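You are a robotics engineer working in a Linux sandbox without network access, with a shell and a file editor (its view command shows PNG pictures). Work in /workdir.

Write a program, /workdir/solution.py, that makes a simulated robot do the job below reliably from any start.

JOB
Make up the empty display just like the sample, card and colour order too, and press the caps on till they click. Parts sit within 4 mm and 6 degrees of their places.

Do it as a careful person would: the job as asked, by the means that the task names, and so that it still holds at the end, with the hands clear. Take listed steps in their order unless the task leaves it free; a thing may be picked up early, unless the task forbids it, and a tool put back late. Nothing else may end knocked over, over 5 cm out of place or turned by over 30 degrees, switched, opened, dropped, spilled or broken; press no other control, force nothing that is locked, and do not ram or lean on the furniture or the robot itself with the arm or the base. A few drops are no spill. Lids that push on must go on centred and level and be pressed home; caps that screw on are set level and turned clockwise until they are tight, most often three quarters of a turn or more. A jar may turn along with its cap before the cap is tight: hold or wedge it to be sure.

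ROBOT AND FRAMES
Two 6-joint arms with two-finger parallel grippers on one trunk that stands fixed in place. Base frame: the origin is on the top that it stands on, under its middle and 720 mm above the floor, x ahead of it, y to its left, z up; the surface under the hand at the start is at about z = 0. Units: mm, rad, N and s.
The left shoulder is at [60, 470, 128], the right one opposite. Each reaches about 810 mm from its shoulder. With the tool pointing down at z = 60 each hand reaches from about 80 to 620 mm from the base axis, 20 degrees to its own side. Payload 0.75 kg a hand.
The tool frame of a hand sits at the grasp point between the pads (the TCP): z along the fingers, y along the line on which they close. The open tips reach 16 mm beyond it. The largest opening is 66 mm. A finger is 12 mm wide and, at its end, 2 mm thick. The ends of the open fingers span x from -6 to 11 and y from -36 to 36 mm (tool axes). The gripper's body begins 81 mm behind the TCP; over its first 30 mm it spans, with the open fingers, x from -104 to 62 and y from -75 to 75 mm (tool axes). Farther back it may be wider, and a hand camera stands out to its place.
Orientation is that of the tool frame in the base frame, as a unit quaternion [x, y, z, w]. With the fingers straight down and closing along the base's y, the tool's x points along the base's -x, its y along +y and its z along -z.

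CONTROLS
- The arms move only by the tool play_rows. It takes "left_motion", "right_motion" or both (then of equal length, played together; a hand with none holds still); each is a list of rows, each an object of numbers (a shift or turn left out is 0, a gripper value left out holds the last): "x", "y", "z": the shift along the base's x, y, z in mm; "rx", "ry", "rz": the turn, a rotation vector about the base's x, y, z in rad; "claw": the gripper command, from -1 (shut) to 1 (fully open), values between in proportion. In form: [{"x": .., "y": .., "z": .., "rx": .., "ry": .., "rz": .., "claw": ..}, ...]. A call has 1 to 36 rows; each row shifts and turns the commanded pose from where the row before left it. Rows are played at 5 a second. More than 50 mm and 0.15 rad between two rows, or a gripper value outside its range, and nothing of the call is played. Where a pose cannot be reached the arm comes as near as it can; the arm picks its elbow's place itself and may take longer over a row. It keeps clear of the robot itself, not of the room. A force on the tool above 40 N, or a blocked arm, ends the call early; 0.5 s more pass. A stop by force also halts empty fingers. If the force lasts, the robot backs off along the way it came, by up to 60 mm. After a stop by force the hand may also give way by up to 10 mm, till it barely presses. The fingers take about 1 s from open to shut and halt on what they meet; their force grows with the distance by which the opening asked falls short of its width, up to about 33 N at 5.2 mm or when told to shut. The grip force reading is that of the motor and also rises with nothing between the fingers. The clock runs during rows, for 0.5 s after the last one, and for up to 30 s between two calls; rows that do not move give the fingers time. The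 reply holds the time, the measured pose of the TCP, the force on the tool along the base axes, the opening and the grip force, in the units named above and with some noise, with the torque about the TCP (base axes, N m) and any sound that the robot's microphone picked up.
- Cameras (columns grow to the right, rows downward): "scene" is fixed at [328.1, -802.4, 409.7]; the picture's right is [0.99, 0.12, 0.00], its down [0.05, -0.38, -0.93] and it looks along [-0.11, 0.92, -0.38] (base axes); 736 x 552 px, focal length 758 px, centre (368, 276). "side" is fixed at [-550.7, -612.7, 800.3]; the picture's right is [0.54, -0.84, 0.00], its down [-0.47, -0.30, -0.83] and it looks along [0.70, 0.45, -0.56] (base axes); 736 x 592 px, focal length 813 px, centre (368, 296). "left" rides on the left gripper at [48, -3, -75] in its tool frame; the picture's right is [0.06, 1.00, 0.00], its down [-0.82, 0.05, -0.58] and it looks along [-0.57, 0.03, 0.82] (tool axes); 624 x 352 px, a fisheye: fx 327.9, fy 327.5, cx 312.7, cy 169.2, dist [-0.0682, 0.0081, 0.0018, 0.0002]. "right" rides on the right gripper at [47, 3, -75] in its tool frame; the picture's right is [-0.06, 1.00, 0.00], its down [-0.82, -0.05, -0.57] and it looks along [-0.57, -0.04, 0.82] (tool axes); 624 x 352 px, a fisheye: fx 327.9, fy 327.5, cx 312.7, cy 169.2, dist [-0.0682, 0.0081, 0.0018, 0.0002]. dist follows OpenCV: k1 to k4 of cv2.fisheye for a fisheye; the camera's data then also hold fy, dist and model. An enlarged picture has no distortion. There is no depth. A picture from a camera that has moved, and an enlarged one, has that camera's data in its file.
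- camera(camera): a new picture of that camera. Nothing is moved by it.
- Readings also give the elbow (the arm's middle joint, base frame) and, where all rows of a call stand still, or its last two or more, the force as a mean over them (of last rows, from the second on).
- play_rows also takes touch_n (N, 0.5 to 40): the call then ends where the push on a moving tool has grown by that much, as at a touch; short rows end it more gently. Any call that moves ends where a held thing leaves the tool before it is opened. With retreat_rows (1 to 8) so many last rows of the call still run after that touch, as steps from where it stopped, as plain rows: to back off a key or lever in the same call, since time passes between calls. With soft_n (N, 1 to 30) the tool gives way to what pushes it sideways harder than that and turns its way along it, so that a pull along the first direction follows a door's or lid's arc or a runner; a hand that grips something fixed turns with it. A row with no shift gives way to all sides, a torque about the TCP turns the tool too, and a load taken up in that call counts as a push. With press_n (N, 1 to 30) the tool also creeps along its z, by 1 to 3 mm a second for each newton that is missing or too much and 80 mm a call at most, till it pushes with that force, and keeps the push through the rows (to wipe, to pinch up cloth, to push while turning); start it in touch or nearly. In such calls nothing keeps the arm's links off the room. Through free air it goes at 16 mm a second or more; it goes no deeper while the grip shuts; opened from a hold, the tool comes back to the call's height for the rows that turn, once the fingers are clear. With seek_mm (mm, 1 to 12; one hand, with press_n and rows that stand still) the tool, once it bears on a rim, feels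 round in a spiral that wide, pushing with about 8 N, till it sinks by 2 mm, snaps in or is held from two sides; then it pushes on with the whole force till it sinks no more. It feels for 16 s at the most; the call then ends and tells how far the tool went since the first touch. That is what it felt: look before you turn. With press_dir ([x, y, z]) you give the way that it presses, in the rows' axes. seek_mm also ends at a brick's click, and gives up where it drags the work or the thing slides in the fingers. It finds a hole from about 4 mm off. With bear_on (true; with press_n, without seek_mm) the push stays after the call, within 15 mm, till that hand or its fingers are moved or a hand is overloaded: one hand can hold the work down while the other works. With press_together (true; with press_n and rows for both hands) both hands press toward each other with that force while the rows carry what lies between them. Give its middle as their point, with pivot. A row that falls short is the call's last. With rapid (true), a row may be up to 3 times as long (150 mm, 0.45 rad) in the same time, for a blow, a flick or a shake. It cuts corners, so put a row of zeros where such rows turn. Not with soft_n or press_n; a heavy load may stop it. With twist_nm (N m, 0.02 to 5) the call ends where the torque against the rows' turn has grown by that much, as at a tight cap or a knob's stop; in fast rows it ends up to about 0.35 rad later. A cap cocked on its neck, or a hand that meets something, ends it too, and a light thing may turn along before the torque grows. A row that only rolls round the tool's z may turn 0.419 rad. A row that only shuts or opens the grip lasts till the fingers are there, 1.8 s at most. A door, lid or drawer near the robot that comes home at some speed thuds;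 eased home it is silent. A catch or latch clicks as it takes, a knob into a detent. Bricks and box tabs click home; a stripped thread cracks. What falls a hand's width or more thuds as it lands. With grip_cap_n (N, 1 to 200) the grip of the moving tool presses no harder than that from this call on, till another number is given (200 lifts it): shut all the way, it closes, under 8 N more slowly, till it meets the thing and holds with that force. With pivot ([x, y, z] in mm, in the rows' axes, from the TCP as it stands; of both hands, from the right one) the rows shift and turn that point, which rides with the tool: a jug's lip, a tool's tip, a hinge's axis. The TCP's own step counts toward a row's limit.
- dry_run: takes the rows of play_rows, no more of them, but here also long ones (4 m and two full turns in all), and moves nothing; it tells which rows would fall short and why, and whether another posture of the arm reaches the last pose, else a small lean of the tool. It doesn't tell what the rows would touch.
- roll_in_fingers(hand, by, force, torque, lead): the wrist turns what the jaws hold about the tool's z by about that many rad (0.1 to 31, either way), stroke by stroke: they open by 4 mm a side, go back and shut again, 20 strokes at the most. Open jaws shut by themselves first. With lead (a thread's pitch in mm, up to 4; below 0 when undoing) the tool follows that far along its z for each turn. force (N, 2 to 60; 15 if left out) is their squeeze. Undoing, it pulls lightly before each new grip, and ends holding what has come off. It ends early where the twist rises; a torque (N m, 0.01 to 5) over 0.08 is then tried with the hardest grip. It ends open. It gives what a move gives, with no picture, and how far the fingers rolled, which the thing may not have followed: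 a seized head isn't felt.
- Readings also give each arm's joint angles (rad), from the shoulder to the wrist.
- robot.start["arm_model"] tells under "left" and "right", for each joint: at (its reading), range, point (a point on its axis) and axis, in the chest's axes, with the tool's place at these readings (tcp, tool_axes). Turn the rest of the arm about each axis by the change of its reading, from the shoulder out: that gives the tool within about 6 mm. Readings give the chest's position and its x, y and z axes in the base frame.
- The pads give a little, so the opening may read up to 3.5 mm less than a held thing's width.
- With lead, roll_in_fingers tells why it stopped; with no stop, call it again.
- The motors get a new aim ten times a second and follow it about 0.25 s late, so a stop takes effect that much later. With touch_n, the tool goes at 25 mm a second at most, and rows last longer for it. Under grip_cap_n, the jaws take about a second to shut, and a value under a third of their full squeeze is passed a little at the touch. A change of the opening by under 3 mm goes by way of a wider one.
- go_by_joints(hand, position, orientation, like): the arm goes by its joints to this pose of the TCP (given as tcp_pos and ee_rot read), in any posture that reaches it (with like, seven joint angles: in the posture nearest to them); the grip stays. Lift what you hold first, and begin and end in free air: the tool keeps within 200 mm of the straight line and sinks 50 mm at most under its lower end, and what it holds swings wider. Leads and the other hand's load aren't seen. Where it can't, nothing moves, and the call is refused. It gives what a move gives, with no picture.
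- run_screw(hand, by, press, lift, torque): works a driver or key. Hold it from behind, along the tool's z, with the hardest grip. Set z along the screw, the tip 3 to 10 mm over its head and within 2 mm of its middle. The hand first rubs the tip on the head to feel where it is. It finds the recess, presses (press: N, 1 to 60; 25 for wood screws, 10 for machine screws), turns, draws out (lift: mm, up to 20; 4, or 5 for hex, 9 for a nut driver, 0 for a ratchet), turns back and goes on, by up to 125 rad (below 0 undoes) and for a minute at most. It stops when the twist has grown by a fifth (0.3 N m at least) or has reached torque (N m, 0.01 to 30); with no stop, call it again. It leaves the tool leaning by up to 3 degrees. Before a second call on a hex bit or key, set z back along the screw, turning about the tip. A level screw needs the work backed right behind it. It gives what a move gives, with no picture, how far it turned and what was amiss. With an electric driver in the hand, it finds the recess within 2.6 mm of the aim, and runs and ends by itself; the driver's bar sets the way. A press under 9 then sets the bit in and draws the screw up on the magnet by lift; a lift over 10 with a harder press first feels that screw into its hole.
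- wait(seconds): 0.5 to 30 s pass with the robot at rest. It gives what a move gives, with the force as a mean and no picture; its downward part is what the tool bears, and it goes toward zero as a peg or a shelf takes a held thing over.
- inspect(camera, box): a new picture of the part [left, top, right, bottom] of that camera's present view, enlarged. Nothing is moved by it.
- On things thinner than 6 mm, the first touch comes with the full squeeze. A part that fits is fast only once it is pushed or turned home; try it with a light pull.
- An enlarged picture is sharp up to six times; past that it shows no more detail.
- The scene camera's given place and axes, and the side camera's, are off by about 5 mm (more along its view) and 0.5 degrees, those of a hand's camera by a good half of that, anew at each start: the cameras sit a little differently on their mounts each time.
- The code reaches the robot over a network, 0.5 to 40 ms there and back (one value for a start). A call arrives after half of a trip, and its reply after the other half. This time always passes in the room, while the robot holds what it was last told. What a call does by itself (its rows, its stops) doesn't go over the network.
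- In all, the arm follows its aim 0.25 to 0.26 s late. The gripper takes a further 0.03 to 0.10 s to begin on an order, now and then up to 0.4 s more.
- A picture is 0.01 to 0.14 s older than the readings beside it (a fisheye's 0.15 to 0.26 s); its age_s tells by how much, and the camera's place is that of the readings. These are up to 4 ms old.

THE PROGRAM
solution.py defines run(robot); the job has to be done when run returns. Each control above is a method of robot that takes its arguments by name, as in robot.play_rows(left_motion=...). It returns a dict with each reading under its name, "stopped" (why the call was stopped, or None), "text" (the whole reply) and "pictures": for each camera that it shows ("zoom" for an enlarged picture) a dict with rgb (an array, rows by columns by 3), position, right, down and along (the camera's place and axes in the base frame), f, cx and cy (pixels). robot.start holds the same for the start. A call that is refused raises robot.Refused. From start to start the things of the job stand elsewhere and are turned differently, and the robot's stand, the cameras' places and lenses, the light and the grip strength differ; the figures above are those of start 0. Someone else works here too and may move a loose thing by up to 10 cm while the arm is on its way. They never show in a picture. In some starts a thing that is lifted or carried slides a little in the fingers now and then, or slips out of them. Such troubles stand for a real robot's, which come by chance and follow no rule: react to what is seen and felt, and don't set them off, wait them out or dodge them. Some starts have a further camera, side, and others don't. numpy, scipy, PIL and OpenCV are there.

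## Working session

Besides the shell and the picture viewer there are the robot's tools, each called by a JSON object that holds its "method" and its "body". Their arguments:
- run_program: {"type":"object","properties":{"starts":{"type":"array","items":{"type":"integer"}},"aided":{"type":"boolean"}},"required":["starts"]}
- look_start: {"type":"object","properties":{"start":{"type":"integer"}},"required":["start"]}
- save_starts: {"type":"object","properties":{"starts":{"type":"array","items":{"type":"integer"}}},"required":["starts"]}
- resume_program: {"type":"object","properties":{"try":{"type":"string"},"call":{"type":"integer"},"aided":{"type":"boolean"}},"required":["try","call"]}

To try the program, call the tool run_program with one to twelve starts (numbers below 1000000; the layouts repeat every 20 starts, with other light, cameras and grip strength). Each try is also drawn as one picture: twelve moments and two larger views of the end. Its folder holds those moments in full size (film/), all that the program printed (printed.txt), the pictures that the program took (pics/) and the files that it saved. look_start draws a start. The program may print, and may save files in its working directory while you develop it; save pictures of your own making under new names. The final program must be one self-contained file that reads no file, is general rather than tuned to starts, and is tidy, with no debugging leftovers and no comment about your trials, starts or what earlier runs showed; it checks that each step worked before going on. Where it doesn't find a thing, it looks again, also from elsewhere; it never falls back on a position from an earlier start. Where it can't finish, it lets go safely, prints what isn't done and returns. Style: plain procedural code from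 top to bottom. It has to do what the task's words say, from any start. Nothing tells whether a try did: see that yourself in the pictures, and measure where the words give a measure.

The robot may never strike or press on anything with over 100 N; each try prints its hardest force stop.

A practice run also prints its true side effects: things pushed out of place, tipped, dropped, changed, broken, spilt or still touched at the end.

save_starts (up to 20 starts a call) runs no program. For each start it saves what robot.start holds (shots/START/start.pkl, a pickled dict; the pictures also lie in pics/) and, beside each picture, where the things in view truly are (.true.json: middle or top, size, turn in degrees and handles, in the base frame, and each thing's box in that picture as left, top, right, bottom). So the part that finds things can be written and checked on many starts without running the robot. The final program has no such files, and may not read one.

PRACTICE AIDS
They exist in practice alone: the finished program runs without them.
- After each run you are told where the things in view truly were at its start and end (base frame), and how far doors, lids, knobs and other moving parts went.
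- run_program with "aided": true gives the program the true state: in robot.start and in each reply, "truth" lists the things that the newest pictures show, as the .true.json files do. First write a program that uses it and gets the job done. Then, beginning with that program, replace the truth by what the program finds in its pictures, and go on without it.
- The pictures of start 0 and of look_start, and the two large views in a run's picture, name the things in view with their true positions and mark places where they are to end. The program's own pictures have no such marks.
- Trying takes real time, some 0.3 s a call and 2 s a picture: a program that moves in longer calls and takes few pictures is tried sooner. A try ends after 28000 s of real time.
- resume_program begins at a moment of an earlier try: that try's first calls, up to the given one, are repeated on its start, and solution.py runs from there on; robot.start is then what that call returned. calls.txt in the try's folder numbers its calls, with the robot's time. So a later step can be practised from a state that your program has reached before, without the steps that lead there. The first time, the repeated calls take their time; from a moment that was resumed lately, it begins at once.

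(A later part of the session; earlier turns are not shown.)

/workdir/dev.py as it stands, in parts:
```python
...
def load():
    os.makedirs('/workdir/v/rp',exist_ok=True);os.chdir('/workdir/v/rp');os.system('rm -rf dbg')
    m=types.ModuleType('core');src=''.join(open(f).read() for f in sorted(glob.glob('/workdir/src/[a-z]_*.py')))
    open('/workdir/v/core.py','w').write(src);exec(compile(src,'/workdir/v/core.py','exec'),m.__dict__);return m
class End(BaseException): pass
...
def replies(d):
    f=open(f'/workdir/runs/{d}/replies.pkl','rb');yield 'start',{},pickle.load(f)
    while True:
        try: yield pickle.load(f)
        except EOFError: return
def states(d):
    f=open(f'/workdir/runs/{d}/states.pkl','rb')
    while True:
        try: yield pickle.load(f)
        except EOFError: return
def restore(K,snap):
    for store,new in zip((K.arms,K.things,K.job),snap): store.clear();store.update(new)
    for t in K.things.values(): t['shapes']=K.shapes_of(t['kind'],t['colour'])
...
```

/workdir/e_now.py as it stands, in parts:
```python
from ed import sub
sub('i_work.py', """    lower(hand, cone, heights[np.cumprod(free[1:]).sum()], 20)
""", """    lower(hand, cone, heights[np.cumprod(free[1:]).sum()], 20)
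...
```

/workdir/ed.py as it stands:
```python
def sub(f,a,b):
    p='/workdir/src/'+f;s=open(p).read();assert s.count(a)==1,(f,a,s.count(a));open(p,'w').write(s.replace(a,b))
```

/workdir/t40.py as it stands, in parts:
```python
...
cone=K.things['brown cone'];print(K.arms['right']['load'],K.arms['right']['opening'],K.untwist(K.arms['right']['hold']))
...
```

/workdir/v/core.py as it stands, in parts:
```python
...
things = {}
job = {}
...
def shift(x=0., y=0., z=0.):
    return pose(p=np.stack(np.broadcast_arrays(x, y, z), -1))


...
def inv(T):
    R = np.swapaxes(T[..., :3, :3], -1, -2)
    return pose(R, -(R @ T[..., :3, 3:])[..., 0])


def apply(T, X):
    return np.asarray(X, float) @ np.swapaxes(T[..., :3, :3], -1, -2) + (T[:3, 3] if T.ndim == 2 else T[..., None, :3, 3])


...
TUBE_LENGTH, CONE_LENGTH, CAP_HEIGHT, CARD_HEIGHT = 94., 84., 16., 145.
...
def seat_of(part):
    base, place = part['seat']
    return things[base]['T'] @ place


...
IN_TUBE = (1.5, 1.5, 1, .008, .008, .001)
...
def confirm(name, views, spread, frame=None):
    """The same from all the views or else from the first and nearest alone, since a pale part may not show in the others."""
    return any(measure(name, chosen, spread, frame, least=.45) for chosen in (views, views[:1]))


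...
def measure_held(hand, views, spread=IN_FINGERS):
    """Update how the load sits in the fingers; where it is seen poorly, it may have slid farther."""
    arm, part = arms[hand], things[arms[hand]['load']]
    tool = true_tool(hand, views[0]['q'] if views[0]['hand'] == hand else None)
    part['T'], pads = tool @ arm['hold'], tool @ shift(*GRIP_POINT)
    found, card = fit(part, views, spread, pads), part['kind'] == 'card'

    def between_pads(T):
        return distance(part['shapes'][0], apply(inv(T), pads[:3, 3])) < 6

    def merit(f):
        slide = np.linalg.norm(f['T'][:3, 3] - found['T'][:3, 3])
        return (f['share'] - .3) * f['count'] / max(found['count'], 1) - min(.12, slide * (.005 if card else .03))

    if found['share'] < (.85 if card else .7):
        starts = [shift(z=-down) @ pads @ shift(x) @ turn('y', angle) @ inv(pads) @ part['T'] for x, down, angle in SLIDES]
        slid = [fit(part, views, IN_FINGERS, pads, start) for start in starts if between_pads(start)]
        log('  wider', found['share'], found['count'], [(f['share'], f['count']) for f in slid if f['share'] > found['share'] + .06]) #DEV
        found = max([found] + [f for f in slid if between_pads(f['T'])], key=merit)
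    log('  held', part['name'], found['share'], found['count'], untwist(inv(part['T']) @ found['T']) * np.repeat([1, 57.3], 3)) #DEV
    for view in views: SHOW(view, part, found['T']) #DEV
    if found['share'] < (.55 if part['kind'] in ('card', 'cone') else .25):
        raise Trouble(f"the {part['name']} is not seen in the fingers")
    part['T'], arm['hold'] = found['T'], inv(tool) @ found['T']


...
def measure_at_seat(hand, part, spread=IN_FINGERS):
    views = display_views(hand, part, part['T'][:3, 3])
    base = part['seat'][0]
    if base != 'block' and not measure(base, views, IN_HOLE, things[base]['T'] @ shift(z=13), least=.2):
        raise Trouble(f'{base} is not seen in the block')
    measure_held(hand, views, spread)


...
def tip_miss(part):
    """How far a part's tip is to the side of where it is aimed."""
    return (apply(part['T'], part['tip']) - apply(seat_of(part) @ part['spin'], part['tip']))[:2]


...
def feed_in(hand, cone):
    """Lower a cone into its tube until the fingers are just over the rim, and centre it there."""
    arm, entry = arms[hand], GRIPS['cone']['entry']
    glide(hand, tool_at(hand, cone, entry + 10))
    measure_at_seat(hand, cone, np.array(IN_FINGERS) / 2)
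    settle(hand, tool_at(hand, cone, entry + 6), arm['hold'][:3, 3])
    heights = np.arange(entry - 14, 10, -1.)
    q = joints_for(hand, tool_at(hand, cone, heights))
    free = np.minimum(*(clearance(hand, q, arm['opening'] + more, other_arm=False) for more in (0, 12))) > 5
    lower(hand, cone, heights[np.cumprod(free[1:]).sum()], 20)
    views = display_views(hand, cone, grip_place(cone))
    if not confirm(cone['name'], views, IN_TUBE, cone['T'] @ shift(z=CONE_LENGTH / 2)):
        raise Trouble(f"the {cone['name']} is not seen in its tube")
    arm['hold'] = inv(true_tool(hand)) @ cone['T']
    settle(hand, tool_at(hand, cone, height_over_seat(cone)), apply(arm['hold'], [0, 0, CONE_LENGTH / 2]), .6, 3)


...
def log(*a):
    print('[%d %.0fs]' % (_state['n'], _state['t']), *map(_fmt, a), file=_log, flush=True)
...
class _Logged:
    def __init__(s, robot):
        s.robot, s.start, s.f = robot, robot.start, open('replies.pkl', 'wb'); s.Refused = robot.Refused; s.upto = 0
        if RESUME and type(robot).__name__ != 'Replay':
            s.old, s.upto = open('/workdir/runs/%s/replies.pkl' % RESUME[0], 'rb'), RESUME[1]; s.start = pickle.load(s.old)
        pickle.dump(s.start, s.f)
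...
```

View /tmp/m.png

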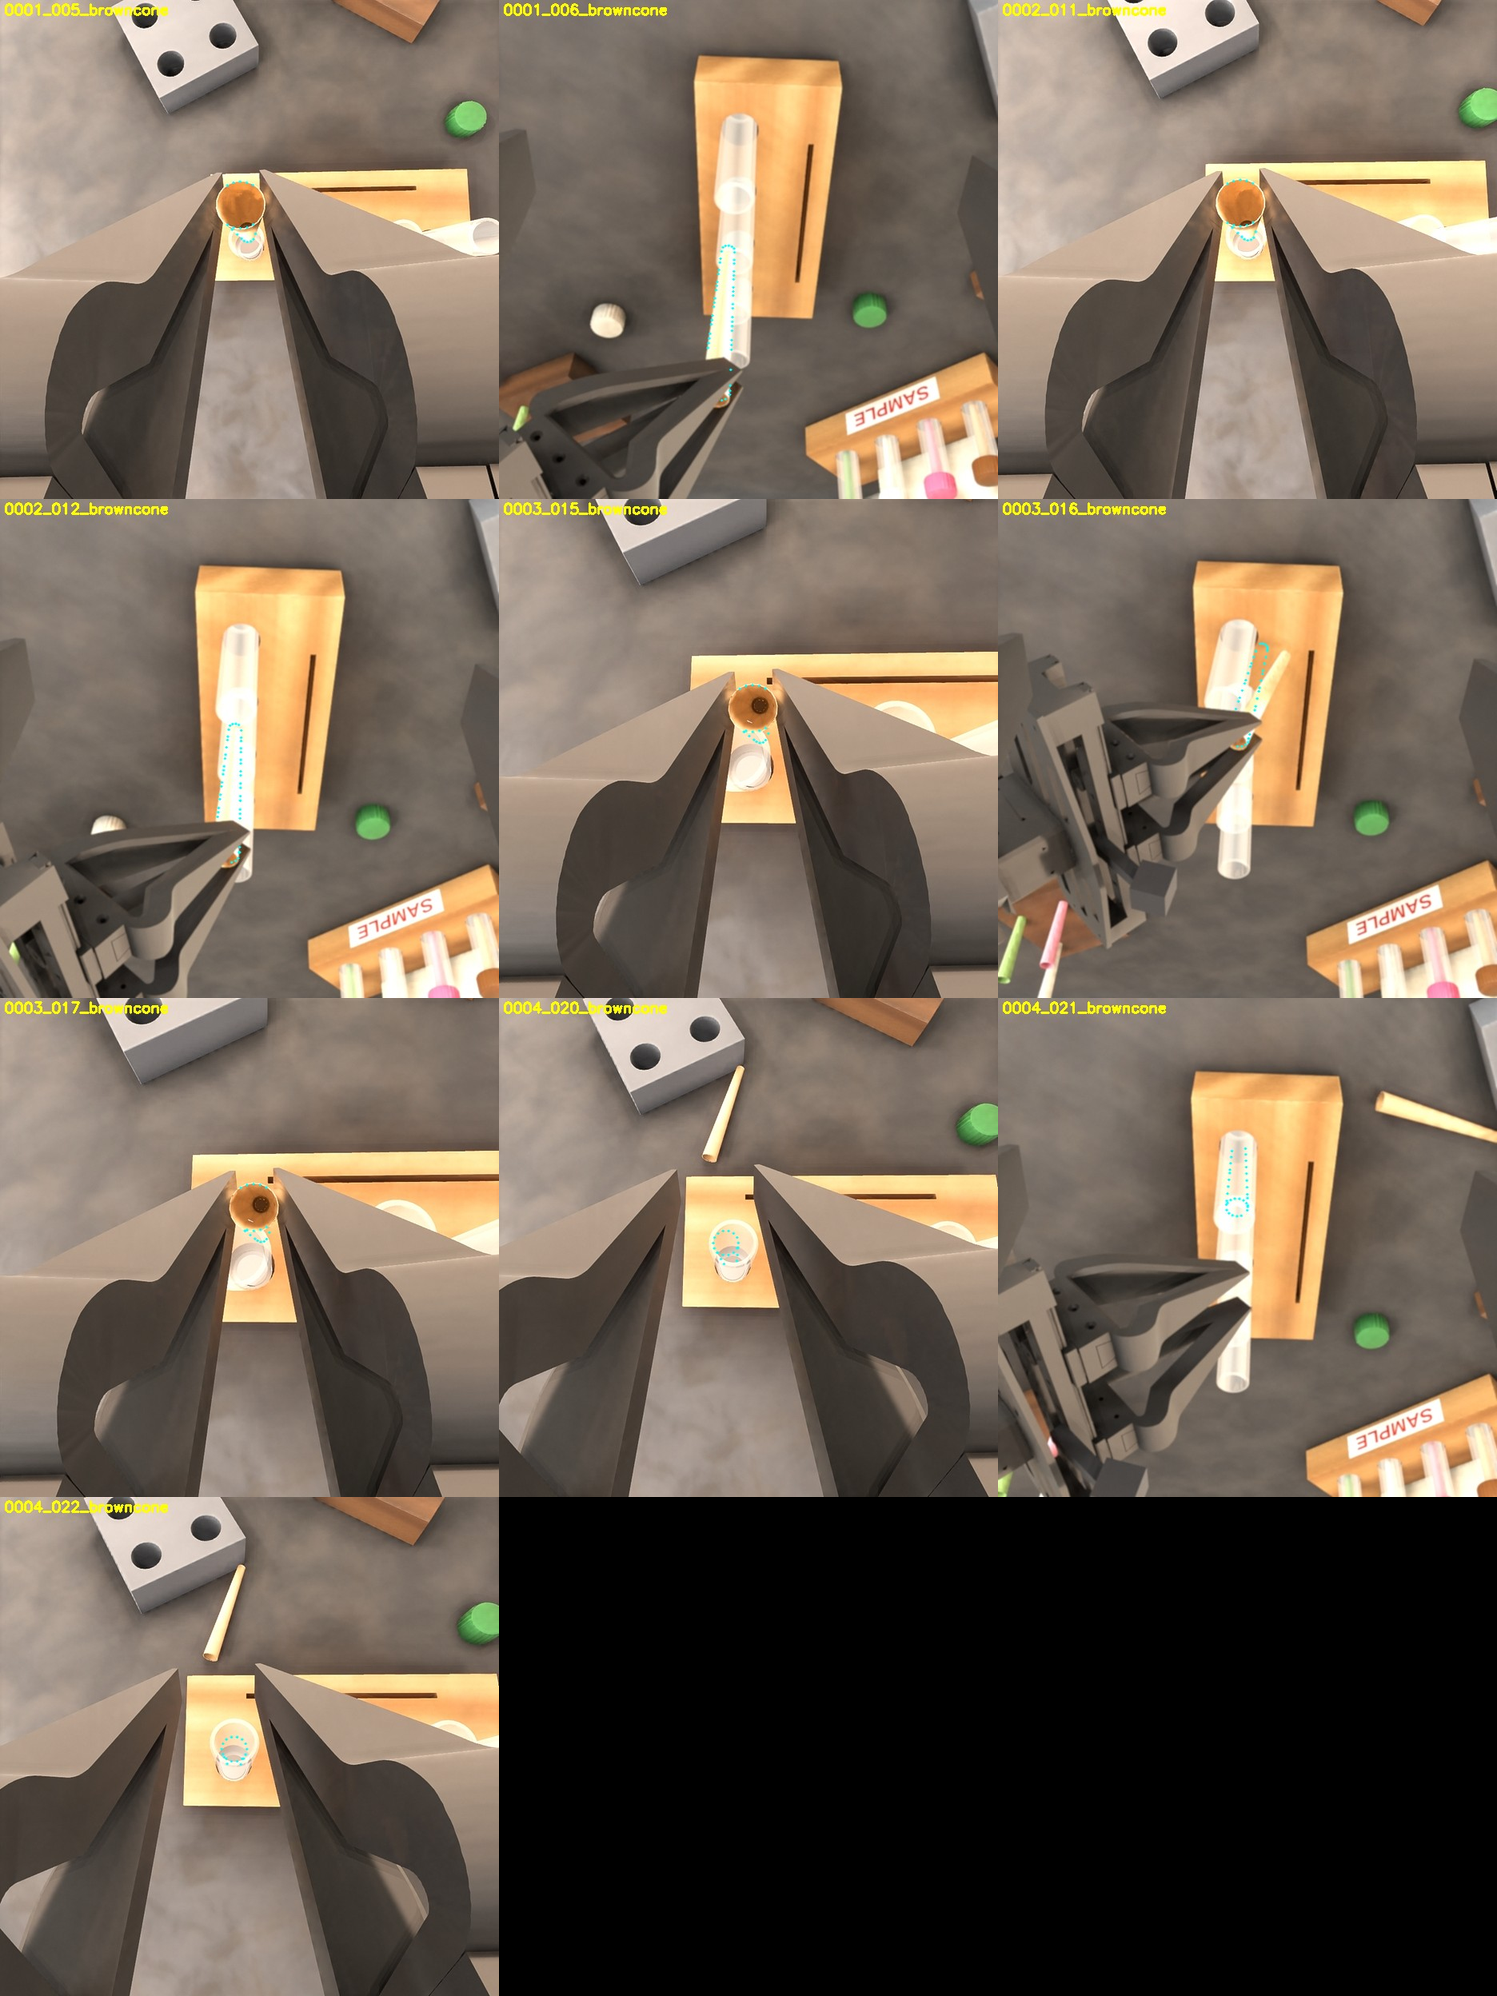

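```bash
cd /workdir && cat > /tmp/e.py <<'EOF'
import sys; sys.path.insert(0,'/workdir')
from ed import sub
sub('i_work.py', """    if found['share'] < (.55 if part['kind'] in ('card', 'cone') else .25):""", """    if found['share'] < (.55 if card or views[0]['hand'] != hand else .25):""")
sub('i_work.py', """    if not confirm(cone['name'], views, IN_TUBE, cone['T'] @ shift(z=CONE_LENGTH / 2)):
""", """    if not confirm(cone['name'], views, IN_TUBE, cone['T'] @ shift(z=CONE_LENGTH / 2)) or np.linalg.norm(tip_miss(cone)) > 7:
""")
EOF
python3 /tmp/e.py && python3 build.py && cat > t44.py <<'EOF'
"cone measurements where the own view has 20..40 block samples: old (other only) against new (both)"
from dev import *
import re
K=load();K.SHOW=lambda *a,**k:None
src=open('/workdir/v/core.py').read()
for f in sorted(glob.glob('/workdir/runs/0[23][0-9]_*/log.txt')):
    d=f.split('/')[3]
    if d[:3] not in('027','028','029','031'): continue
    L=open(f).read().splitlines();ns=[]
    for i,l in enumerate(L):
        m=re.match(r'\[(\d+) \S+\]\s+held (\w+ cone) (\S+)',l)
        if m:
            b=[x for x in L[i-6:i] if x.startswith('[%s '%m[1]) and ' block ' in x][0].split()
            if int(b[5])<=40: ns.append((int(m[1]),m[2],float(m[3]),int(b[5])))
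    if not ns: continue
    R={n:r for n,(name,k,r) in enumerate(replies(d)) if any(n in(x[0]-1,x[0]) for x in ns)}
    S={s[1]:s[2] for s in states(d) if s[0]=='state' and any(s[1] in(x[0]-2,x[0]) for x in ns)}
    for n,name,share,count in ns:
        rel=lambda:K.apply(K.inv(K.seat_of(K.things[name]))@K.things[name]['T'],[[0,0,0],[0,0,84]])
        restore(K,S[n]);old=rel()
        restore(K,S[n-2]);q=[R[n-1],R[n]];K.job['robot']=types.SimpleNamespace(inspect=lambda **k:q.pop(0))
        got=[];K.log=lambda *a:got.append(a)
        try: K.measure_at_seat(K.things[name]['on'],K.things[name])
        except K.Trouble as t: print(t)
        print(d,n,name,count,share,'->',round([a for a in got if a[0]=='  held'][0][2],2),'tip',(rel()-old)[0].round(1),'top',(rel()-old)[1].round(1))
EOF
export OMP_NUM_THREADS=1 OPENBLAS_NUM_THREADS=1; python3 t40.py | grep -v block | cut -c1-120; timeout 550 python3 t44.py
```

```text
1881 lines
brown cone 9.9 [-47.02  -0.19  67.85   2.19   1.47   0.8 ]
[1 0s]   fit tube 1 0.72 139 [ 0.06 -0.22 -0.07 -0.08 -0.61  0.  ]
[1 0s]   wider 0.69 113 ()
[1 0s]   held brown cone 0.69 113 [ 0.77 -0.26 -1.17  0.13 -0.49 -0.  ]
[1 0s] cone v seat [ -0.42  -2.37 128.78   1.12   0.46 -47.93]
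[2 0s]   fit tube 1 0.60 122 [ 0.01 -0.16  0.04 -0.14 -0.07 -0.  ]
[2 0s]   wider 0.40 103 ()
[2 0s]   held brown cone 0.42 101 [ 0.16 -0.18 -0.39 -0.16 -0.06  0.  ]
[2 0s] cone v seat [  0.63  -1.79 103.15   0.14  -0.19 -47.61]
[3 0s]   fit brown cone 0.22 87 [-0.38 -0.76 -0.04  0.13 -0.05  0.  ]
[3 0s]   fit brown cone 0.52 29 [-0.39 -0.87 -0.07  0.05 -0.03 -0.  ]
[3 0s] confirm True
[3 0s] cone v seat [ 15.19  -0.38  26.55   5.39  -6.13 -47.56]
[4 0s]   fit brown cone 0.18 93 [-0.61  1.01  0.61 -1.73 -1.23 -0.  ]
[4 0s]   fit brown cone 0.25 32 [ 0.06 -0.24 -0.15  0.6   0.22  0.  ]
[4 0s] empty tube False

027_start31101 230 pink cone 26 0.75 -> 0.75 tip [ 0.5 -0.1  0.3] top [ 0.5 -0.2  0.3]
027_start31101 234 pink cone 27 0.88 -> 0.72 tip [-0.1  0.1 -0.1] top [-0.1 -0.  -0.1]
027_start31101 264 white cone 32 0.88 -> 0.83 tip [-0.4  2.1 -1.2] top [-0.6  2.5 -1.2]
027_start31101 268 white cone 39 0.94 -> 0.8 tip [-0.4  1.9 -0.8] top [-0.6  2.  -0.8]
027_start31101 295 green cone 0 0.83 -> 0.83 tip [0. 0. 0.] top [0. 0. 0.]
027_start31101 299 green cone 0 0.79 -> 0.79 tip [0. 0. 0.] top [0. 0. 0.]
027_start34104 290 green cone 27 0.69 -> 0.66 tip [ 2.3 -0.6  0.5] top [2.3 2.1 0.4]
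027_start34104 294 green cone 36 0.83 -> 0.71 tip [-2.   0.3  0. ] top [-2.2  0.2  0. ]
027_start35105 307 green cone 32 0.86 -> 0.84 tip [ 0.3 -1.7  1. ] top [ 0.3 -1.9  1. ]
027_start40110 201 brown cone 31 0.8 -> 0.77 tip [ 0.4 -0.1 -3.4] top [-0.3  0.4 -3.4]
027_start40110 205 brown cone 31 0.88 -> 0.86 tip [0.7 0.1 0.8] top [0.4 0.5 0.8]
027_start40110 230 pink cone 26 0.91 -> 0.82 tip [ 1.5  0.2 -0.3] top [ 1.8  0.6 -0.3]
027_start40110 234 pink cone 31 0.9 -> 0.83 tip [ 0.4 -0.2  0.8] top [-0.1  0.3  0.8]
028_start31101 228 pink cone 1 0.96 -> 0.96 tip [0. 0. 0.] top [0. 0. 0.]
028_start31101 232 pink cone 2 0.77 -> 0.85 tip [ 0.1 -0.1  0. ] top [-0.4  0.3  0. ]
the green cone is not seen in the fingers
028_start31101 293 green cone 0 0.51 -> 0.51 tip [ 1.2 -1.2 -2. ] top [ 0.1 -0.3 -1.9]
028_start31101 297 green cone 0 0.64 -> 0.64 tip [ 0.  0. -0.] top [-0.  0. -0.]
029_start41111 222 brown cone 36 0.97 -> 0.96 tip [0.2 0.2 0. ] top [0.1 0.2 0. ]
029_start41111 226 brown cone 39 0.89 -> 0.96 tip [-0.3  0.2  0.1] top [-0.4  0.3  0.1]
029_start41111 258 pink cone 31 0.93 -> 0.94 tip [-0.5  0.2 -0.5] top [-0.2 -0.1 -0.5]
029_start41111 262 pink cone 35 0.91 -> 0.98 tip [-0.5  0.1 -0.1] top [-0.1  0.1 -0.1]
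029_start49119 219 brown cone 32 0.86 -> 0.78 tip [-0.7 -2.   1.8] top [-0.4 -2.5  1.8]
029_start49119 292 white cone 19 0.92 -> 0.92 tip [0. 0. 0.] top [0. 0. 0.]
029_start49119 296 white cone 17 0.88 -> 0.86 tip [-0.2  0.   0.5] top [-0.1  0.   0.5]
029_start49119 332 green cone 12 0.99 -> 0.99 tip [0. 0. 0.] top [0. 0. 0.]
029_start49119 335 green cone 12 0.92 -> 0.93 tip [-0.  0.  0.] top [-0.  -0.1  0. ]
031_start61010 206 brown cone 27 0.84 -> 0.86 tip [1.3 1.  1.1] top [1.  1.  1.1]
031_start61010 210 brown cone 27 0.71 -> 0.74 tip [1.7 2.1 0.2] top [2.2 1.9 0.2]
031_start61010 242 pink cone 26 0.89 -> 0.8 tip [ 0.9 -0.  -1. ] top [ 0.7 -0.2 -1. ]
031_start61010 246 pink cone 34 0.67 -> 0.74 tip [ 1.   0.  -0.5] top [ 0.6  0.1 -0.5]
```

```bash
cd /workdir && sed -i "s/^ONLY = .*/ONLY = None/" src/z_dev.py && python3 build.py && rm -rf src_032 && cp -r src src_032
```

```text
1881 lines
```

{"method": "run_program", "body": {"starts": [61010,60202,61212,61313,61414,61515,61616,61717,61818,61919,62010,62102]}}

```text
start 61010: the program ran to its end; ended at 894 s after 549 calls; force stops 0; side effects: none; picture: runs/032_start61010/film.png
truly, at the start (base frame, mm): display block middle [320.0, 115.0, 17.0], turned -44.0 degrees; header card middle [504.0, 256.0, 79.0], turned -77.0 degrees; clear tube middle [337.0, 356.0, 52.0], turned -106.0 degrees; brown cone middle [408.0, -175.0, 48.0], turned -103.0 degrees; clear tube middle [323.0, 308.0, 52.0], turned -106.0 degrees; pink cone middle [360.0, -163.0, 48.0], turned -103.0 degrees; clear tube middle [385.0, 342.0, 52.0], turned -106.0 degrees; white cone middle [397.0, -223.0, 48.0], turned -103.0 degrees; clear tube middle [371.0, 294.0, 52.0], turned -106.0 degrees; green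 cone middle [348.0, -212.0, 48.0], turned -103.0 degrees; brown cap middle [157.0, -133.0, 8.0], turned -99.0 degrees; pink cap middle [290.0, -219.0, 8.0], turned -174.0 degrees; white cap middle [333.0, -74.0, 8.0], turned -171.0 degrees; green cap middle [468.0, 101.0, 8.0], turned -85.0 degrees; cone rack middle [378.0, -193.0, 14.0], turned -103.0 degrees; tube rack middle [354.0, 325.0, 15.0], turned -106.0 degrees
truly, at the end (base frame, mm): display block middle [320.0, 115.0, 17.0], turned -44.0 degrees; header card middle [341.0, 136.0, 81.0], turned -44.0 degrees; clear tube middle [325.0, 87.0, 55.0], turned -135.0 degrees; brown cone middle [260.0, 151.0, 54.0], turned -157.0 degrees; clear tube middle [259.0, 151.0, 55.0], turned -138.0 degrees; pink cone middle [292.0, 120.0, 54.0], turned -1.0 degrees; clear tube middle [359.0, 55.0, 55.0], turned -10.0 degrees; white cone middle [325.0, 87.0, 54.0], turned -163.0 degrees; clear tube middle [292.0, 120.0, 55.0], turned -104.0 degrees; green cone middle [359.0, 55.0, 54.0], turned 160.0 degrees; brown cap middle [259.0, 151.0, 97.0], turned 129.0 degrees; pink cap middle [292.0, 120.0, 97.0], turned 47.0 degrees; white cap middle [325.0, 87.0, 97.0], turned 144.0 degrees; green cap middle [359.0, 55.0, 97.0], turned -18.0 degrees; tube rack middle [350.0, 325.0, 15.0], turned -106.0 degrees
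The display is made up.

start 60202: the program ran to its end; ended at 853 s after 522 calls; force stops 0; side effects: none; picture: runs/032_start60202/film.png
truly, at the start (base frame, mm): display block middle [222.0, -4.0, 17.0], turned -52.0 degrees; header card middle [444.0, 163.0, 79.0], turned -70.0 degrees; clear tube middle [188.0, 260.0, 52.0], turned -123.0 degrees; brown cone middle [294.0, -261.0, 48.0], turned -73.0 degrees; clear tube middle [161.0, 218.0, 52.0], turned -123.0 degrees; pink cone middle [246.0, -276.0, 48.0], turned -73.0 degrees; clear tube middle [230.0, 233.0, 52.0], turned -123.0 degrees; white cone middle [309.0, -309.0, 48.0], turned -73.0 degrees; clear tube middle [203.0, 191.0, 52.0], turned -123.0 degrees; green cone middle [261.0, -323.0, 48.0], turned -73.0 degrees; brown cap middle [373.0, -158.0, 8.0], turned -20.0 degrees; pink cap middle [296.0, -163.0, 8.0], turned -107.0 degrees; white cap middle [421.0, -148.0, 8.0], turned -91.0 degrees; green cap middle [80.0, -84.0, 8.0], turned -90.0 degrees; cone rack middle [277.0, -292.0, 14.0], turned -73.0 degrees; card holder middle [442.0, 163.0, 12.0], turned -70.0 degrees
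truly, at the end (base frame, mm): display block middle [222.0, -4.0, 17.0], turned -52.0 degrees; header card middle [245.0, 14.0, 81.0], turned -52.0 degrees; clear tube middle [224.0, -32.0, 55.0], turned 74.0 degrees; brown cone middle [167.0, 41.0, 54.0], turned 84.0 degrees; clear tube middle [167.0, 41.0, 55.0], turned -116.0 degrees; pink cone middle [196.0, 4.0, 54.0], turned 85.0 degrees; clear tube middle [252.0, -67.0, 55.0], turned 75.0 degrees; white cone middle [224.0, -32.0, 54.0], turned 88.0 degrees; clear tube middle [196.0, 5.0, 55.0], turned -119.0 degrees; green cone middle [253.0, -67.0, 54.0], turned 72.0 degrees; brown cap middle [167.0, 41.0, 97.0], turned 144.0 degrees; pink cap middle [196.0, 5.0, 97.0], turned -70.0 degrees; white cap middle [224.0, -32.0, 97.0], turned -134.0 degrees; green cap middle [252.0, -67.0, 97.0], turned 8.0 degrees; cone rack middle [275.0, -294.0, 14.0], turned -73.0 degrees; tube rack middle [193.0, 227.0, 15.0], turned -122.0 degrees
The display is made up.

start 61212: the program ran to its end; ended at 893 s after 554 calls; force stops 0; side effects: none; picture: runs/032_start61212/film.png
truly, at the start (base frame, mm): display block middle [239.0, -225.0, 17.0], turned -5.0 degrees; header card middle [438.0, 126.0, 79.0], turned -100.0 degrees; clear tube middle [298.0, 179.0, 52.0], turned -127.0 degrees; brown cone middle [453.0, -205.0, 48.0], turned -88.0 degrees; clear tube middle [268.0, 139.0, 52.0], turned -127.0 degrees; pink cone middle [403.0, -206.0, 48.0], turned -88.0 degrees; clear tube middle [338.0, 149.0, 52.0], turned -127.0 degrees; white cone middle [455.0, -255.0, 48.0], turned -88.0 degrees; clear tube middle [308.0, 109.0, 52.0], turned -127.0 degrees; green cone middle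 [405.0, -256.0, 48.0], turned -88.0 degrees; brown cap middle [331.0, -86.0, 8.0], turned 105.0 degrees; pink cap middle [357.0, -354.0, 8.0], turned -22.0 degrees; white cap middle [401.0, -118.0, 8.0], turned -90.0 degrees; green cap middle [579.0, -203.0, 8.0], turned 85.0 degrees; tube rack middle [303.0, 144.0, 15.0], turned -127.0 degrees; card holder middle [436.0, 127.0, 12.0], turned -100.0 degrees
truly, at the end (base frame, mm): display block middle [239.0, -225.0, 17.0], turned -5.0 degrees; header card middle [242.0, -199.0, 81.0], turned -5.0 degrees; clear tube middle [261.0, -244.0, 55.0], turned -26.0 degrees; brown cone middle [170.0, -235.0, 54.0], turned -47.0 degrees; clear tube middle [170.0, -234.0, 55.0], turned 110.0 degrees; pink cone middle [215.0, -240.0, 54.0], turned -58.0 degrees; clear tube middle [307.0, -247.0, 55.0], turned -58.0 degrees; white cone middle [261.0, -244.0, 54.0], turned -53.0 degrees; clear tube middle [216.0, -239.0, 55.0], turned 91.0 degrees; green cone middle [307.0, -247.0, 54.0], turned -68.0 degrees; brown cap middle [170.0, -234.0, 97.0], turned 118.0 degrees; pink cap middle [216.0, -239.0, 97.0], turned 20.0 degrees; white cap middle [261.0, -243.0, 97.0], turned 34.0 degrees; green cap middle [307.0, -247.0, 97.0], turned -94.0 degrees; cone rack middle [426.0, -232.0, 14.0], turned -89.0 degrees
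The display is made up.

start 61313: the program ran to its end; ended at 948 s after 577 calls; force stops 0; side effects: none; picture: runs/032_start61313/film.png
truly, at the start (base frame, mm): display block middle [214.0, 11.0, 17.0], turned -17.0 degrees; header card middle [464.0, 225.0, 79.0], turned -85.0 degrees; clear tube middle [298.0, 194.0, 52.0], turned -102.0 degrees; brown cone middle [454.0, -146.0, 48.0], turned -77.0 degrees; clear tube middle [288.0, 145.0, 52.0], turned -102.0 degrees; pink cone middle [405.0, -158.0, 48.0], turned -77.0 degrees; clear tube middle [347.0, 184.0, 52.0], turned -102.0 degrees; white cone middle [465.0, -195.0, 48.0], turned -77.0 degrees; clear tube middle [336.0, 135.0, 52.0], turned -102.0 degrees; green cone middle [417.0, -206.0, 48.0], turned -77.0 degrees; brown cap middle [315.0, -188.0, 8.0], turned 64.0 degrees; pink cap middle [108.0, -285.0, 8.0], turned 89.0 degrees; white cap middle [440.0, 52.0, 8.0], turned 43.0 degrees; green cap middle [390.0, -300.0, 8.0], turned -5.0 degrees; tube rack middle [317.0, 164.0, 15.0], turned -102.0 degrees; card holder middle [461.0, 224.0, 12.0], turned -85.0 degrees
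truly, at the end (base frame, mm): display block middle [214.0, 11.0, 17.0], turned -17.0 degrees; header card middle [223.0, 38.0, 81.0], turned -17.0 degrees; clear tube middle [231.0, -11.0, 55.0], turned 74.0 degrees; brown cone middle [144.0, 15.0, 54.0], turned -30.0 degrees; clear tube middle [144.0, 16.0, 55.0], turned -151.0 degrees; pink cone middle [187.0, 3.0, 54.0], turned 97.0 degrees; clear tube middle [276.0, -26.0, 55.0], turned 97.0 degrees; white cone middle [231.0, -11.0, 54.0], turned 177.0 degrees; clear tube middle [187.0, 2.0, 55.0], turned 110.0 degrees; green cone middle [275.0, -26.0, 54.0], turned 89.0 degrees; brown cap middle [144.0, 16.0, 97.0], turned -18.0 degrees; pink cap middle [187.0, 2.0, 97.0], turned 134.0 degrees; white cap middle [231.0, -11.0, 97.0], turned 49.0 degrees; green cap middle [276.0, -26.0, 97.0], turned 145.0 degrees
The display is made up.

start 61414: the program ran to its end; ended at 853 s after 530 calls; force stops 0; side effects: none; picture: runs/032_start61414/film.png
truly, at the start (base frame, mm): display block middle [178.0, 68.0, 17.0], turned -82.0 degrees; header card middle [488.0, 288.0, 79.0], turned -71.0 degrees; clear tube middle [336.0, 207.0, 52.0], turned -84.0 degrees; brown cone middle [428.0, -148.0, 48.0], turned -91.0 degrees; clear tube middle [341.0, 158.0, 52.0], turned -84.0 degrees; pink cone middle [378.0, -147.0, 48.0], turned -91.0 degrees; clear tube middle [386.0, 212.0, 52.0], turned -84.0 degrees; white cone middle [427.0, -198.0, 48.0], turned -91.0 degrees; clear tube middle [391.0, 162.0, 52.0], turned -84.0 degrees; green cone middle [377.0, -197.0, 48.0], turned -91.0 degrees; brown cap middle [490.0, -67.0, 8.0], turned -116.0 degrees; pink cap middle [270.0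, -247.0, 8.0], turned 142.0 degrees; white cap middle [462.0, 157.0, 8.0], turned 50.0 degrees; green cap middle [82.0, -53.0, 8.0], turned 112.0 degrees; cone rack middle [403.0, -173.0, 14.0], turned -91.0 degrees; tube rack middle [363.0, 185.0, 15.0], turned -84.0 degrees
truly, at the end (base frame, mm): display block middle [178.0, 68.0, 17.0], turned -82.0 degrees; header card middle [206.0, 72.0, 81.0], turned -82.0 degrees; clear tube middle [153.0, 134.0, 55.0], turned -103.0 degrees; brown cone middle [153.0, 134.0, 54.0], turned -152.0 degrees; clear tube middle [160.0, 88.0, 55.0], turned -80.0 degrees; pink cone middle [158.0, 88.0, 54.0], turned -179.0 degrees; clear tube middle [165.0, 43.0, 55.0], turned -122.0 degrees; white cone middle [164.0, 44.0, 54.0], turned 149.0 degrees; clear tube middle [171.0, -3.0, 55.0], turned -149.0 degrees; green cone middle [171.0, -3.0, 54.0], turned 140.0 degrees; brown cap middle [153.0, 134.0, 97.0], turned -78.0 degrees; pink cap middle [160.0, 88.0, 97.0], turned -36.0 degrees; white cap middle [165.0, 43.0, 97.0], turned -32.0 degrees; green cap middle [171.0, -3.0, 97.0], turned 156.0 degrees; card holder middle [485.0, 287.0, 12.0], turned -71.0 degrees
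The display is made up.

start 61515: the program ran to its end; ended at 894 s after 568 calls; force stops 0; side effects: none; picture: runs/032_start61515/film.png
truly, at the start (base frame, mm): display block middle [299.0, 52.0, 17.0], turned -100.0 degrees; header card middle [451.0, 233.0, 79.0], turned -110.0 degrees; clear tube middle [204.0, 305.0, 52.0], turned -70.0 degrees; brown cone middle [357.0, -179.0, 48.0], turned -123.0 degrees; clear tube middle [220.0, 258.0, 52.0], turned -70.0 degrees; pink cone middle [315.0, -152.0, 48.0], turned -123.0 degrees; clear tube middle [251.0, 322.0, 52.0], turned -70.0 degrees; white cone middle [330.0, -221.0, 48.0], turned -123.0 degrees; clear tube middle [268.0, 274.0, 52.0], turned -70.0 degrees; green cone middle [288.0, -194.0, 48.0], turned -123.0 degrees; brown cap middle [110.0, 61.0, 8.0], turned 124.0 degrees; pink cap middle [409.0, 55.0, 8.0], turned 35.0 degrees; white cap middle [494.0, -187.0, 8.0], turned 123.0 degrees; green cap middle [194.0, -101.0, 8.0], turned -173.0 degrees; cone rack middle [323.0, -187.0, 14.0], turned -123.0 degrees; card holder middle [449.0, 234.0, 12.0], turned -110.0 degrees
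truly, at the end (base frame, mm): display block middle [299.0, 52.0, 17.0], turned -100.0 degrees; header card middle [329.0, 46.0, 81.0], turned -100.0 degrees; clear tube middle [296.0, 123.0, 55.0], turned -69.0 degrees; brown cone middle [297.0, 123.0, 54.0], turned 151.0 degrees; clear tube middle [288.0, 77.0, 55.0], turned -70.0 degrees; pink cone middle [290.0, 76.0, 54.0], turned 109.0 degrees; clear tube middle [279.0, 31.0, 55.0], turned -100.0 degrees; white cone middle [281.0, 30.0, 54.0], turned 52.0 degrees; clear tube middle [272.0, -13.0, 55.0], turned 141.0 degrees; green cone middle [273.0, -13.0, 54.0], turned 31.0 degrees; brown cap middle [296.0, 123.0, 97.0], turned -135.0 degrees; pink cap middle [288.0, 77.0, 97.0], turned -57.0 degrees; white cap middle [279.0, 31.0, 97.0], turned 140.0 degrees; green cap middle [272.0, -13.0, 97.0], turned -48.0 degrees; tube rack middle [232.0, 295.0, 15.0], turned -70.0 degrees; cone rack middle [321.0, -188.0, 14.0], turned -123.0 degrees
The display is made up.

start 61616: the program ran to its end; ended at 1002 s after 573 calls; force stops 0; side effects: none; picture: runs/032_start61616/film.png
truly, at the start (base frame, mm): display block middle [187.0, -13.0, 17.0], turned 141.0 degrees; header card middle [424.0, 199.0, 79.0], turned -114.0 degrees; clear tube middle [254.0, 215.0, 52.0], turned -104.0 degrees; brown cone middle [495.0, -244.0, 48.0], turned -125.0 degrees; clear tube middle [241.0, 167.0, 52.0], turned -104.0 degrees; pink cone middle [454.0, -215.0, 48.0], turned -125.0 degrees; clear tube middle [302.0, 203.0, 52.0], turned -104.0 degrees; white cone middle [466.0, -285.0, 48.0], turned -125.0 degrees; clear tube middle [290.0, 154.0, 52.0], turned -104.0 degrees;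 green cone middle [425.0, -256.0, 48.0], turned -125.0 degrees; brown cap middle [346.0, -91.0, 8.0], turned -133.0 degrees; pink cap middle [324.0, -146.0, 8.0], turned 116.0 degrees; white cap middle [436.0, -141.0, 8.0], turned -68.0 degrees; green cap middle [319.0, -239.0, 8.0], turned 79.0 degrees; tube rack middle [272.0, 185.0, 15.0], turned -104.0 degrees; cone rack middle [460.0, -250.0, 14.0], turned -125.0 degrees
truly, at the end (base frame, mm): display block middle [187.0, -13.0, 17.0], turned 141.0 degrees; header card middle [167.0, -37.0, 80.0], turned 141.0 degrees; clear tube middle [179.0, 13.0, 55.0], turned -104.0 degrees; brown cone middle [251.0, -45.0, 54.0], turned 32.0 degrees; clear tube middle [250.0, -45.0, 55.0], turned 16.0 degrees; pink cone middle [214.0, -14.0, 54.0], turned 56.0 degrees; clear tube middle [144.0, 43.0, 55.0], turned -111.0 degrees; white cone middle [179.0, 13.0, 54.0], turned 57.0 degrees; clear tube middle [215.0, -15.0, 55.0], turned 28.0 degrees; green cone middle [144.0, 44.0, 54.0], turned 64.0 degrees; brown cap middle [250.0, -45.0, 97.0], turned -113.0 degrees; pink cap middle [215.0, -15.0, 97.0], turned 168.0 degrees; white cap middle [179.0, 13.0, 97.0], turned -126.0 degrees; green cap middle [144.0, 43.0, 97.0], turned -37.0 degrees; tube rack middle [271.0, 186.0, 15.0], turned -105.0 degrees; cone rack middle [456.0, -253.0, 14.0], turned -124.0 degrees
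Looking again: the white cap is not where it was.
The display is made up.

start 61717: the program ran to its end; ended at 872 s after 550 calls; force stops 0; side effects: none; picture: runs/032_start61717/film.png
truly, at the start (base frame, mm): display block middle [243.0, 19.0, 17.0], turned -3.0 degrees; header card middle [440.0, 146.0, 79.0], turned -95.0 degrees; clear tube middle [185.0, 254.0, 52.0], turned -111.0 degrees; brown cone middle [322.0, -245.0, 48.0], turned -105.0 degrees; clear tube middle [167.0, 207.0, 52.0], turned -111.0 degrees; pink cone middle [274.0, -233.0, 48.0], turned -105.0 degrees; clear tube middle [232.0, 236.0, 52.0], turned -111.0 degrees; white cone middle [310.0, -294.0, 48.0], turned -105.0 degrees; clear tube middle [214.0, 190.0, 52.0], turned -111.0 degrees; green cone middle [261.0, -281.0, 48.0], turned -105.0 degrees; brown cap middle [58.0, 93.0, 8.0], turned -105.0 degrees; pink cap middle [50.0, -87.0, 8.0], turned 102.0 degrees; white cap middle [389.0, -97.0, 8.0], turned 169.0 degrees; green cap middle [179.0, -153.0, 8.0], turned -47.0 degrees; card holder middle [438.0, 146.0, 12.0], turned -95.0 degrees; cone rack middle [292.0, -263.0, 14.0], turned -105.0 degrees
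truly, at the end (base frame, mm): display block middle [243.0, 19.0, 17.0], turned -4.0 degrees; header card middle [245.0, 46.0, 81.0], turned -4.0 degrees; clear tube middle [265.0, 2.0, 55.0], turned 95.0 degrees; brown cone middle [174.0, 7.0, 54.0], turned 149.0 degrees; clear tube middle [173.0, 7.0, 55.0], turned -98.0 degrees; pink cone middle [218.0, 5.0, 54.0], turned 158.0 degrees; clear tube middle [311.0, -1.0, 55.0], turned 113.0 degrees; white cone middle [264.0, 2.0, 54.0], turned 134.0 degrees; clear tube middle [219.0, 5.0, 55.0], turned 112.0 degrees; green cone middle [310.0, 0.0, 54.0], turned 126.0 degrees; brown cap middle [173.0, 7.0, 97.0], turned -14.0 degrees; pink cap middle [219.0, 5.0, 97.0], turned 49.0 degrees; white cap middle [265.0, 2.0, 97.0], turned 165.0 degrees; green cap middle [311.0, -1.0, 97.0], turned -163.0 degrees; cone rack middle [287.0, -267.0, 14.0], turned -106.0 degrees; tube rack middle [197.0, 229.0, 15.0], turned -111.0 degrees
The display is made up.

start 61818: the program ran to its end; ended at 856 s after 516 calls; force stops 0; side effects: none; picture: runs/032_start61818/film.png
truly, at the start (base frame, mm): display block middle [168.0, 14.0, 17.0], turned 145.0 degrees; header card middle [418.0, 242.0, 79.0], turned -84.0 degrees; clear tube middle [202.0, 236.0, 52.0], turned -74.0 degrees; brown cone middle [333.0, -148.0, 48.0], turned -80.0 degrees; clear tube middle [216.0, 188.0, 52.0], turned -74.0 degrees; pink cone middle [283.0, -157.0, 48.0], turned -80.0 degrees; clear tube middle [250.0, 250.0, 52.0], turned -74.0 degrees; white cone middle [341.0, -197.0, 48.0], turned -80.0 degrees; clear tube middle [264.0, 202.0, 52.0], turned -74.0 degrees; green cone middle [292.0, -206.0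, 48.0], turned -80.0 degrees; brown cap middle [181.0, -207.0, 8.0], turned 87.0 degrees; pink cap middle [422.0, -48.0, 8.0], turned -98.0 degrees; white cap middle [334.0, -63.0, 8.0], turned -52.0 degrees; green cap middle [214.0, -318.0, 8.0], turned 144.0 degrees; cone rack middle [312.0, -177.0, 14.0], turned -80.0 degrees; tube rack middle [233.0, 219.0, 15.0], turned -74.0 degrees
truly, at the end (base frame, mm): display block middle [168.0, 14.0, 17.0], turned 145.0 degrees; header card middle [153.0, -8.0, 81.0], turned 145.0 degrees; clear tube middle [233.0, -12.0, 55.0], turned 72.0 degrees; brown cone middle [233.0, -12.0, 54.0], turned -178.0 degrees; clear tube middle [196.0, 14.0, 55.0], turned -115.0 degrees; pink cone middle [195.0, 14.0, 54.0], turned 159.0 degrees; clear tube middle [158.0, 40.0, 55.0], turned -89.0 degrees; white cone middle [157.0, 41.0, 54.0], turned -177.0 degrees; clear tube middle [119.0, 66.0, 55.0], turned -104.0 degrees; green cone middle [119.0, 65.0, 54.0], turned 170.0 degrees; brown cap middle [233.0, -12.0, 97.0], turned -110.0 degrees; pink cap middle [196.0, 14.0, 97.0], turned 24.0 degrees; white cap middle [158.0, 40.0, 97.0], turned -81.0 degrees; green cap middle [119.0, 66.0, 97.0], turned 162.0 degrees; tube rack middle [230.0, 224.0, 15.0], turned -74.0 degrees; card holder middle [411.0, 243.0, 12.0], turned -84.0 degrees
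The display is made up.

start 61919: the program ran to its end; ended at 903 s after 557 calls; force stops 0; side effects: none; picture: runs/032_start61919/film.png
truly, at the start (base frame, mm): display block middle [299.0, 94.0, 17.0], turned 178.0 degrees; header card middle [372.0, 297.0, 79.0], turned -83.0 degrees; clear tube middle [222.0, 336.0, 52.0], turned -72.0 degrees; brown cone middle [312.0, -123.0, 48.0], turned -67.0 degrees; clear tube middle [238.0, 289.0, 52.0], turned -72.0 degrees; pink cone middle [266.0, -142.0, 48.0], turned -67.0 degrees; clear tube middle [270.0, 352.0, 52.0], turned -72.0 degrees; white cone middle [332.0, -169.0, 48.0], turned -67.0 degrees; clear tube middle [285.0, 304.0, 52.0], turned -72.0 degrees; green cone middle [286.0, -188.0, 48.0], turned -67.0 degrees; brown cap middle [75.0, -134.0, 8.0], turned -89.0 degrees; pink cap middle [114.0, 118.0, 8.0], turned 108.0 degrees; white cap middle [328.0, -37.0, 8.0], turned -70.0 degrees; green cap middle [378.0, -33.0, 8.0], turned 18.0 degrees; cone rack middle [299.0, -156.0, 14.0], turned -67.0 degrees; card holder middle [369.0, 296.0, 12.0], turned -83.0 degrees
truly, at the end (base frame, mm): display block middle [299.0, 94.0, 17.0], turned 178.0 degrees; header card middle [297.0, 68.0, 81.0], turned 178.0 degrees; clear tube middle [369.0, 107.0, 55.0], turned 96.0 degrees; brown cone middle [369.0, 107.0, 54.0], turned -26.0 degrees; clear tube middle [323.0, 109.0, 55.0], turned -97.0 degrees; pink cone middle [324.0, 110.0, 54.0], turned -57.0 degrees; clear tube middle [277.0, 111.0, 55.0], turned 140.0 degrees; white cone middle [277.0, 111.0, 54.0], turned -162.0 degrees; clear tube middle [231.0, 113.0, 55.0], turned 149.0 degrees; green cone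 middle [232.0, 112.0, 54.0], turned -173.0 degrees; brown cap middle [369.0, 107.0, 97.0], turned -46.0 degrees; pink cap middle [323.0, 109.0, 97.0], turned 139.0 degrees; white cap middle [277.0, 111.0, 97.0], turned 94.0 degrees; green cap middle [231.0, 113.0, 97.0], turned -164.0 degrees; tube rack middle [251.0, 322.0, 15.0], turned -72.0 degrees; card holder middle [368.0, 296.0, 12.0], turned -84.0 degrees
The display is made up.

start 62010: the program ran to its end; ended at 845 s after 524 calls; force stops 0; side effects: none; picture: runs/032_start62010/film.png
truly, at the start (base frame, mm): display block middle [320.0, 115.0, 17.0], turned -44.0 degrees; header card middle [504.0, 256.0, 79.0], turned -77.0 degrees; clear tube middle [337.0, 356.0, 52.0], turned -106.0 degrees; brown cone middle [408.0, -175.0, 48.0], turned -103.0 degrees; clear tube middle [323.0, 308.0, 52.0], turned -106.0 degrees; pink cone middle [360.0, -163.0, 48.0], turned -103.0 degrees; clear tube middle [385.0, 342.0, 52.0], turned -106.0 degrees; white cone middle [397.0, -223.0, 48.0], turned -103.0 degrees; clear tube middle [371.0, 294.0, 52.0], turned -106.0 degrees; green cone middle [348.0, -212.0, 48.0], turned -103.0 degrees; brown cap middle [157.0, -133.0, 8.0], turned -99.0 degrees; pink cap middle [290.0, -219.0, 8.0], turned -174.0 degrees; white cap middle [333.0, -74.0, 8.0], turned -171.0 degrees; green cap middle [468.0, 101.0, 8.0], turned -85.0 degrees; cone rack middle [378.0, -193.0, 14.0], turned -103.0 degrees; tube rack middle [354.0, 325.0, 15.0], turned -106.0 degrees
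truly, at the end (base frame, mm): display block middle [320.0, 115.0, 17.0], turned -44.0 degrees; header card middle [339.0, 135.0, 81.0], turned -44.0 degrees; clear tube middle [325.0, 87.0, 55.0], turned -136.0 degrees; brown cone middle [259.0, 151.0, 54.0], turned 155.0 degrees; clear tube middle [259.0, 151.0, 55.0], turned -139.0 degrees; pink cone middle [293.0, 119.0, 54.0], turned -5.0 degrees; clear tube middle [358.0, 56.0, 55.0], turned -9.0 degrees; white cone middle [326.0, 88.0, 54.0], turned -157.0 degrees; clear tube middle [292.0, 119.0, 55.0], turned -106.0 degrees; green cone middle [358.0, 57.0, 54.0], turned 153.0 degrees; brown cap middle [259.0, 151.0, 97.0], turned 130.0 degrees; pink cap middle [292.0, 119.0, 97.0], turned 93.0 degrees; white cap middle [325.0, 87.0, 97.0], turned -158.0 degrees; green cap middle [358.0, 56.0, 97.0], turned -104.0 degrees; tube rack middle [350.0, 326.0, 15.0], turned -105.0 degrees
The display is made up.

start 62102: the program ran to its end; ended at 1081 s after 642 calls; force stops 0; side effects: none; picture: runs/032_start62102/film.png
truly, at the start (base frame, mm): display block middle [222.0, -4.0, 17.0], turned -52.0 degrees; header card middle [444.0, 163.0, 79.0], turned -70.0 degrees; clear tube middle [188.0, 260.0, 52.0], turned -123.0 degrees; brown cone middle [294.0, -261.0, 48.0], turned -73.0 degrees; clear tube middle [161.0, 218.0, 52.0], turned -123.0 degrees; pink cone middle [246.0, -276.0, 48.0], turned -73.0 degrees; clear tube middle [230.0, 233.0, 52.0], turned -123.0 degrees; white cone middle [309.0, -309.0, 48.0], turned -73.0 degrees; clear tube middle [203.0, 191.0, 52.0], turned -123.0 degrees; green cone middle [261.0, -323.0, 48.0], turned -73.0 degrees; brown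 cap middle [373.0, -158.0, 8.0], turned -20.0 degrees; pink cap middle [296.0, -163.0, 8.0], turned -107.0 degrees; white cap middle [421.0, -148.0, 8.0], turned -91.0 degrees; green cap middle [80.0, -84.0, 8.0], turned -90.0 degrees; card holder middle [442.0, 162.0, 12.0], turned -70.0 degrees; sample display middle [525.0, -60.0, 77.0], turned -93.0 degrees
truly, at the end (base frame, mm): display block middle [222.0, -3.0, 17.0], turned -51.0 degrees; header card middle [245.0, 15.0, 81.0], turned -51.0 degrees; clear tube middle [224.0, -30.0, 55.0], turned 92.0 degrees; brown cone middle [167.0, 40.0, 54.0], turned 84.0 degrees; clear tube middle [167.0, 40.0, 55.0], turned -127.0 degrees; pink cone middle [195.0, 4.0, 54.0], turned 84.0 degrees; clear tube middle [253.0, -66.0, 55.0], turned 75.0 degrees; white cone middle [224.0, -31.0, 54.0], turned 88.0 degrees; clear tube middle [195.0, 4.0, 55.0], turned -119.0 degrees; green cone middle [253.0, -67.0, 54.0], turned 80.0 degrees; brown cap middle [167.0, 40.0, 97.0], turned 144.0 degrees; pink cap middle [195.0, 4.0, 97.0], turned 25.0 degrees; white cap middle [224.0, -30.0, 97.0], turned 170.0 degrees; green cap middle [253.0, -66.0, 97.0], turned 2.0 degrees; cone rack middle [275.0, -294.0, 14.0], turned -74.0 degrees; tube rack middle [192.0, 226.0, 15.0], turned -123.0 degrees
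Looking again: the tube 3 does not go in.
The display is made up.
```

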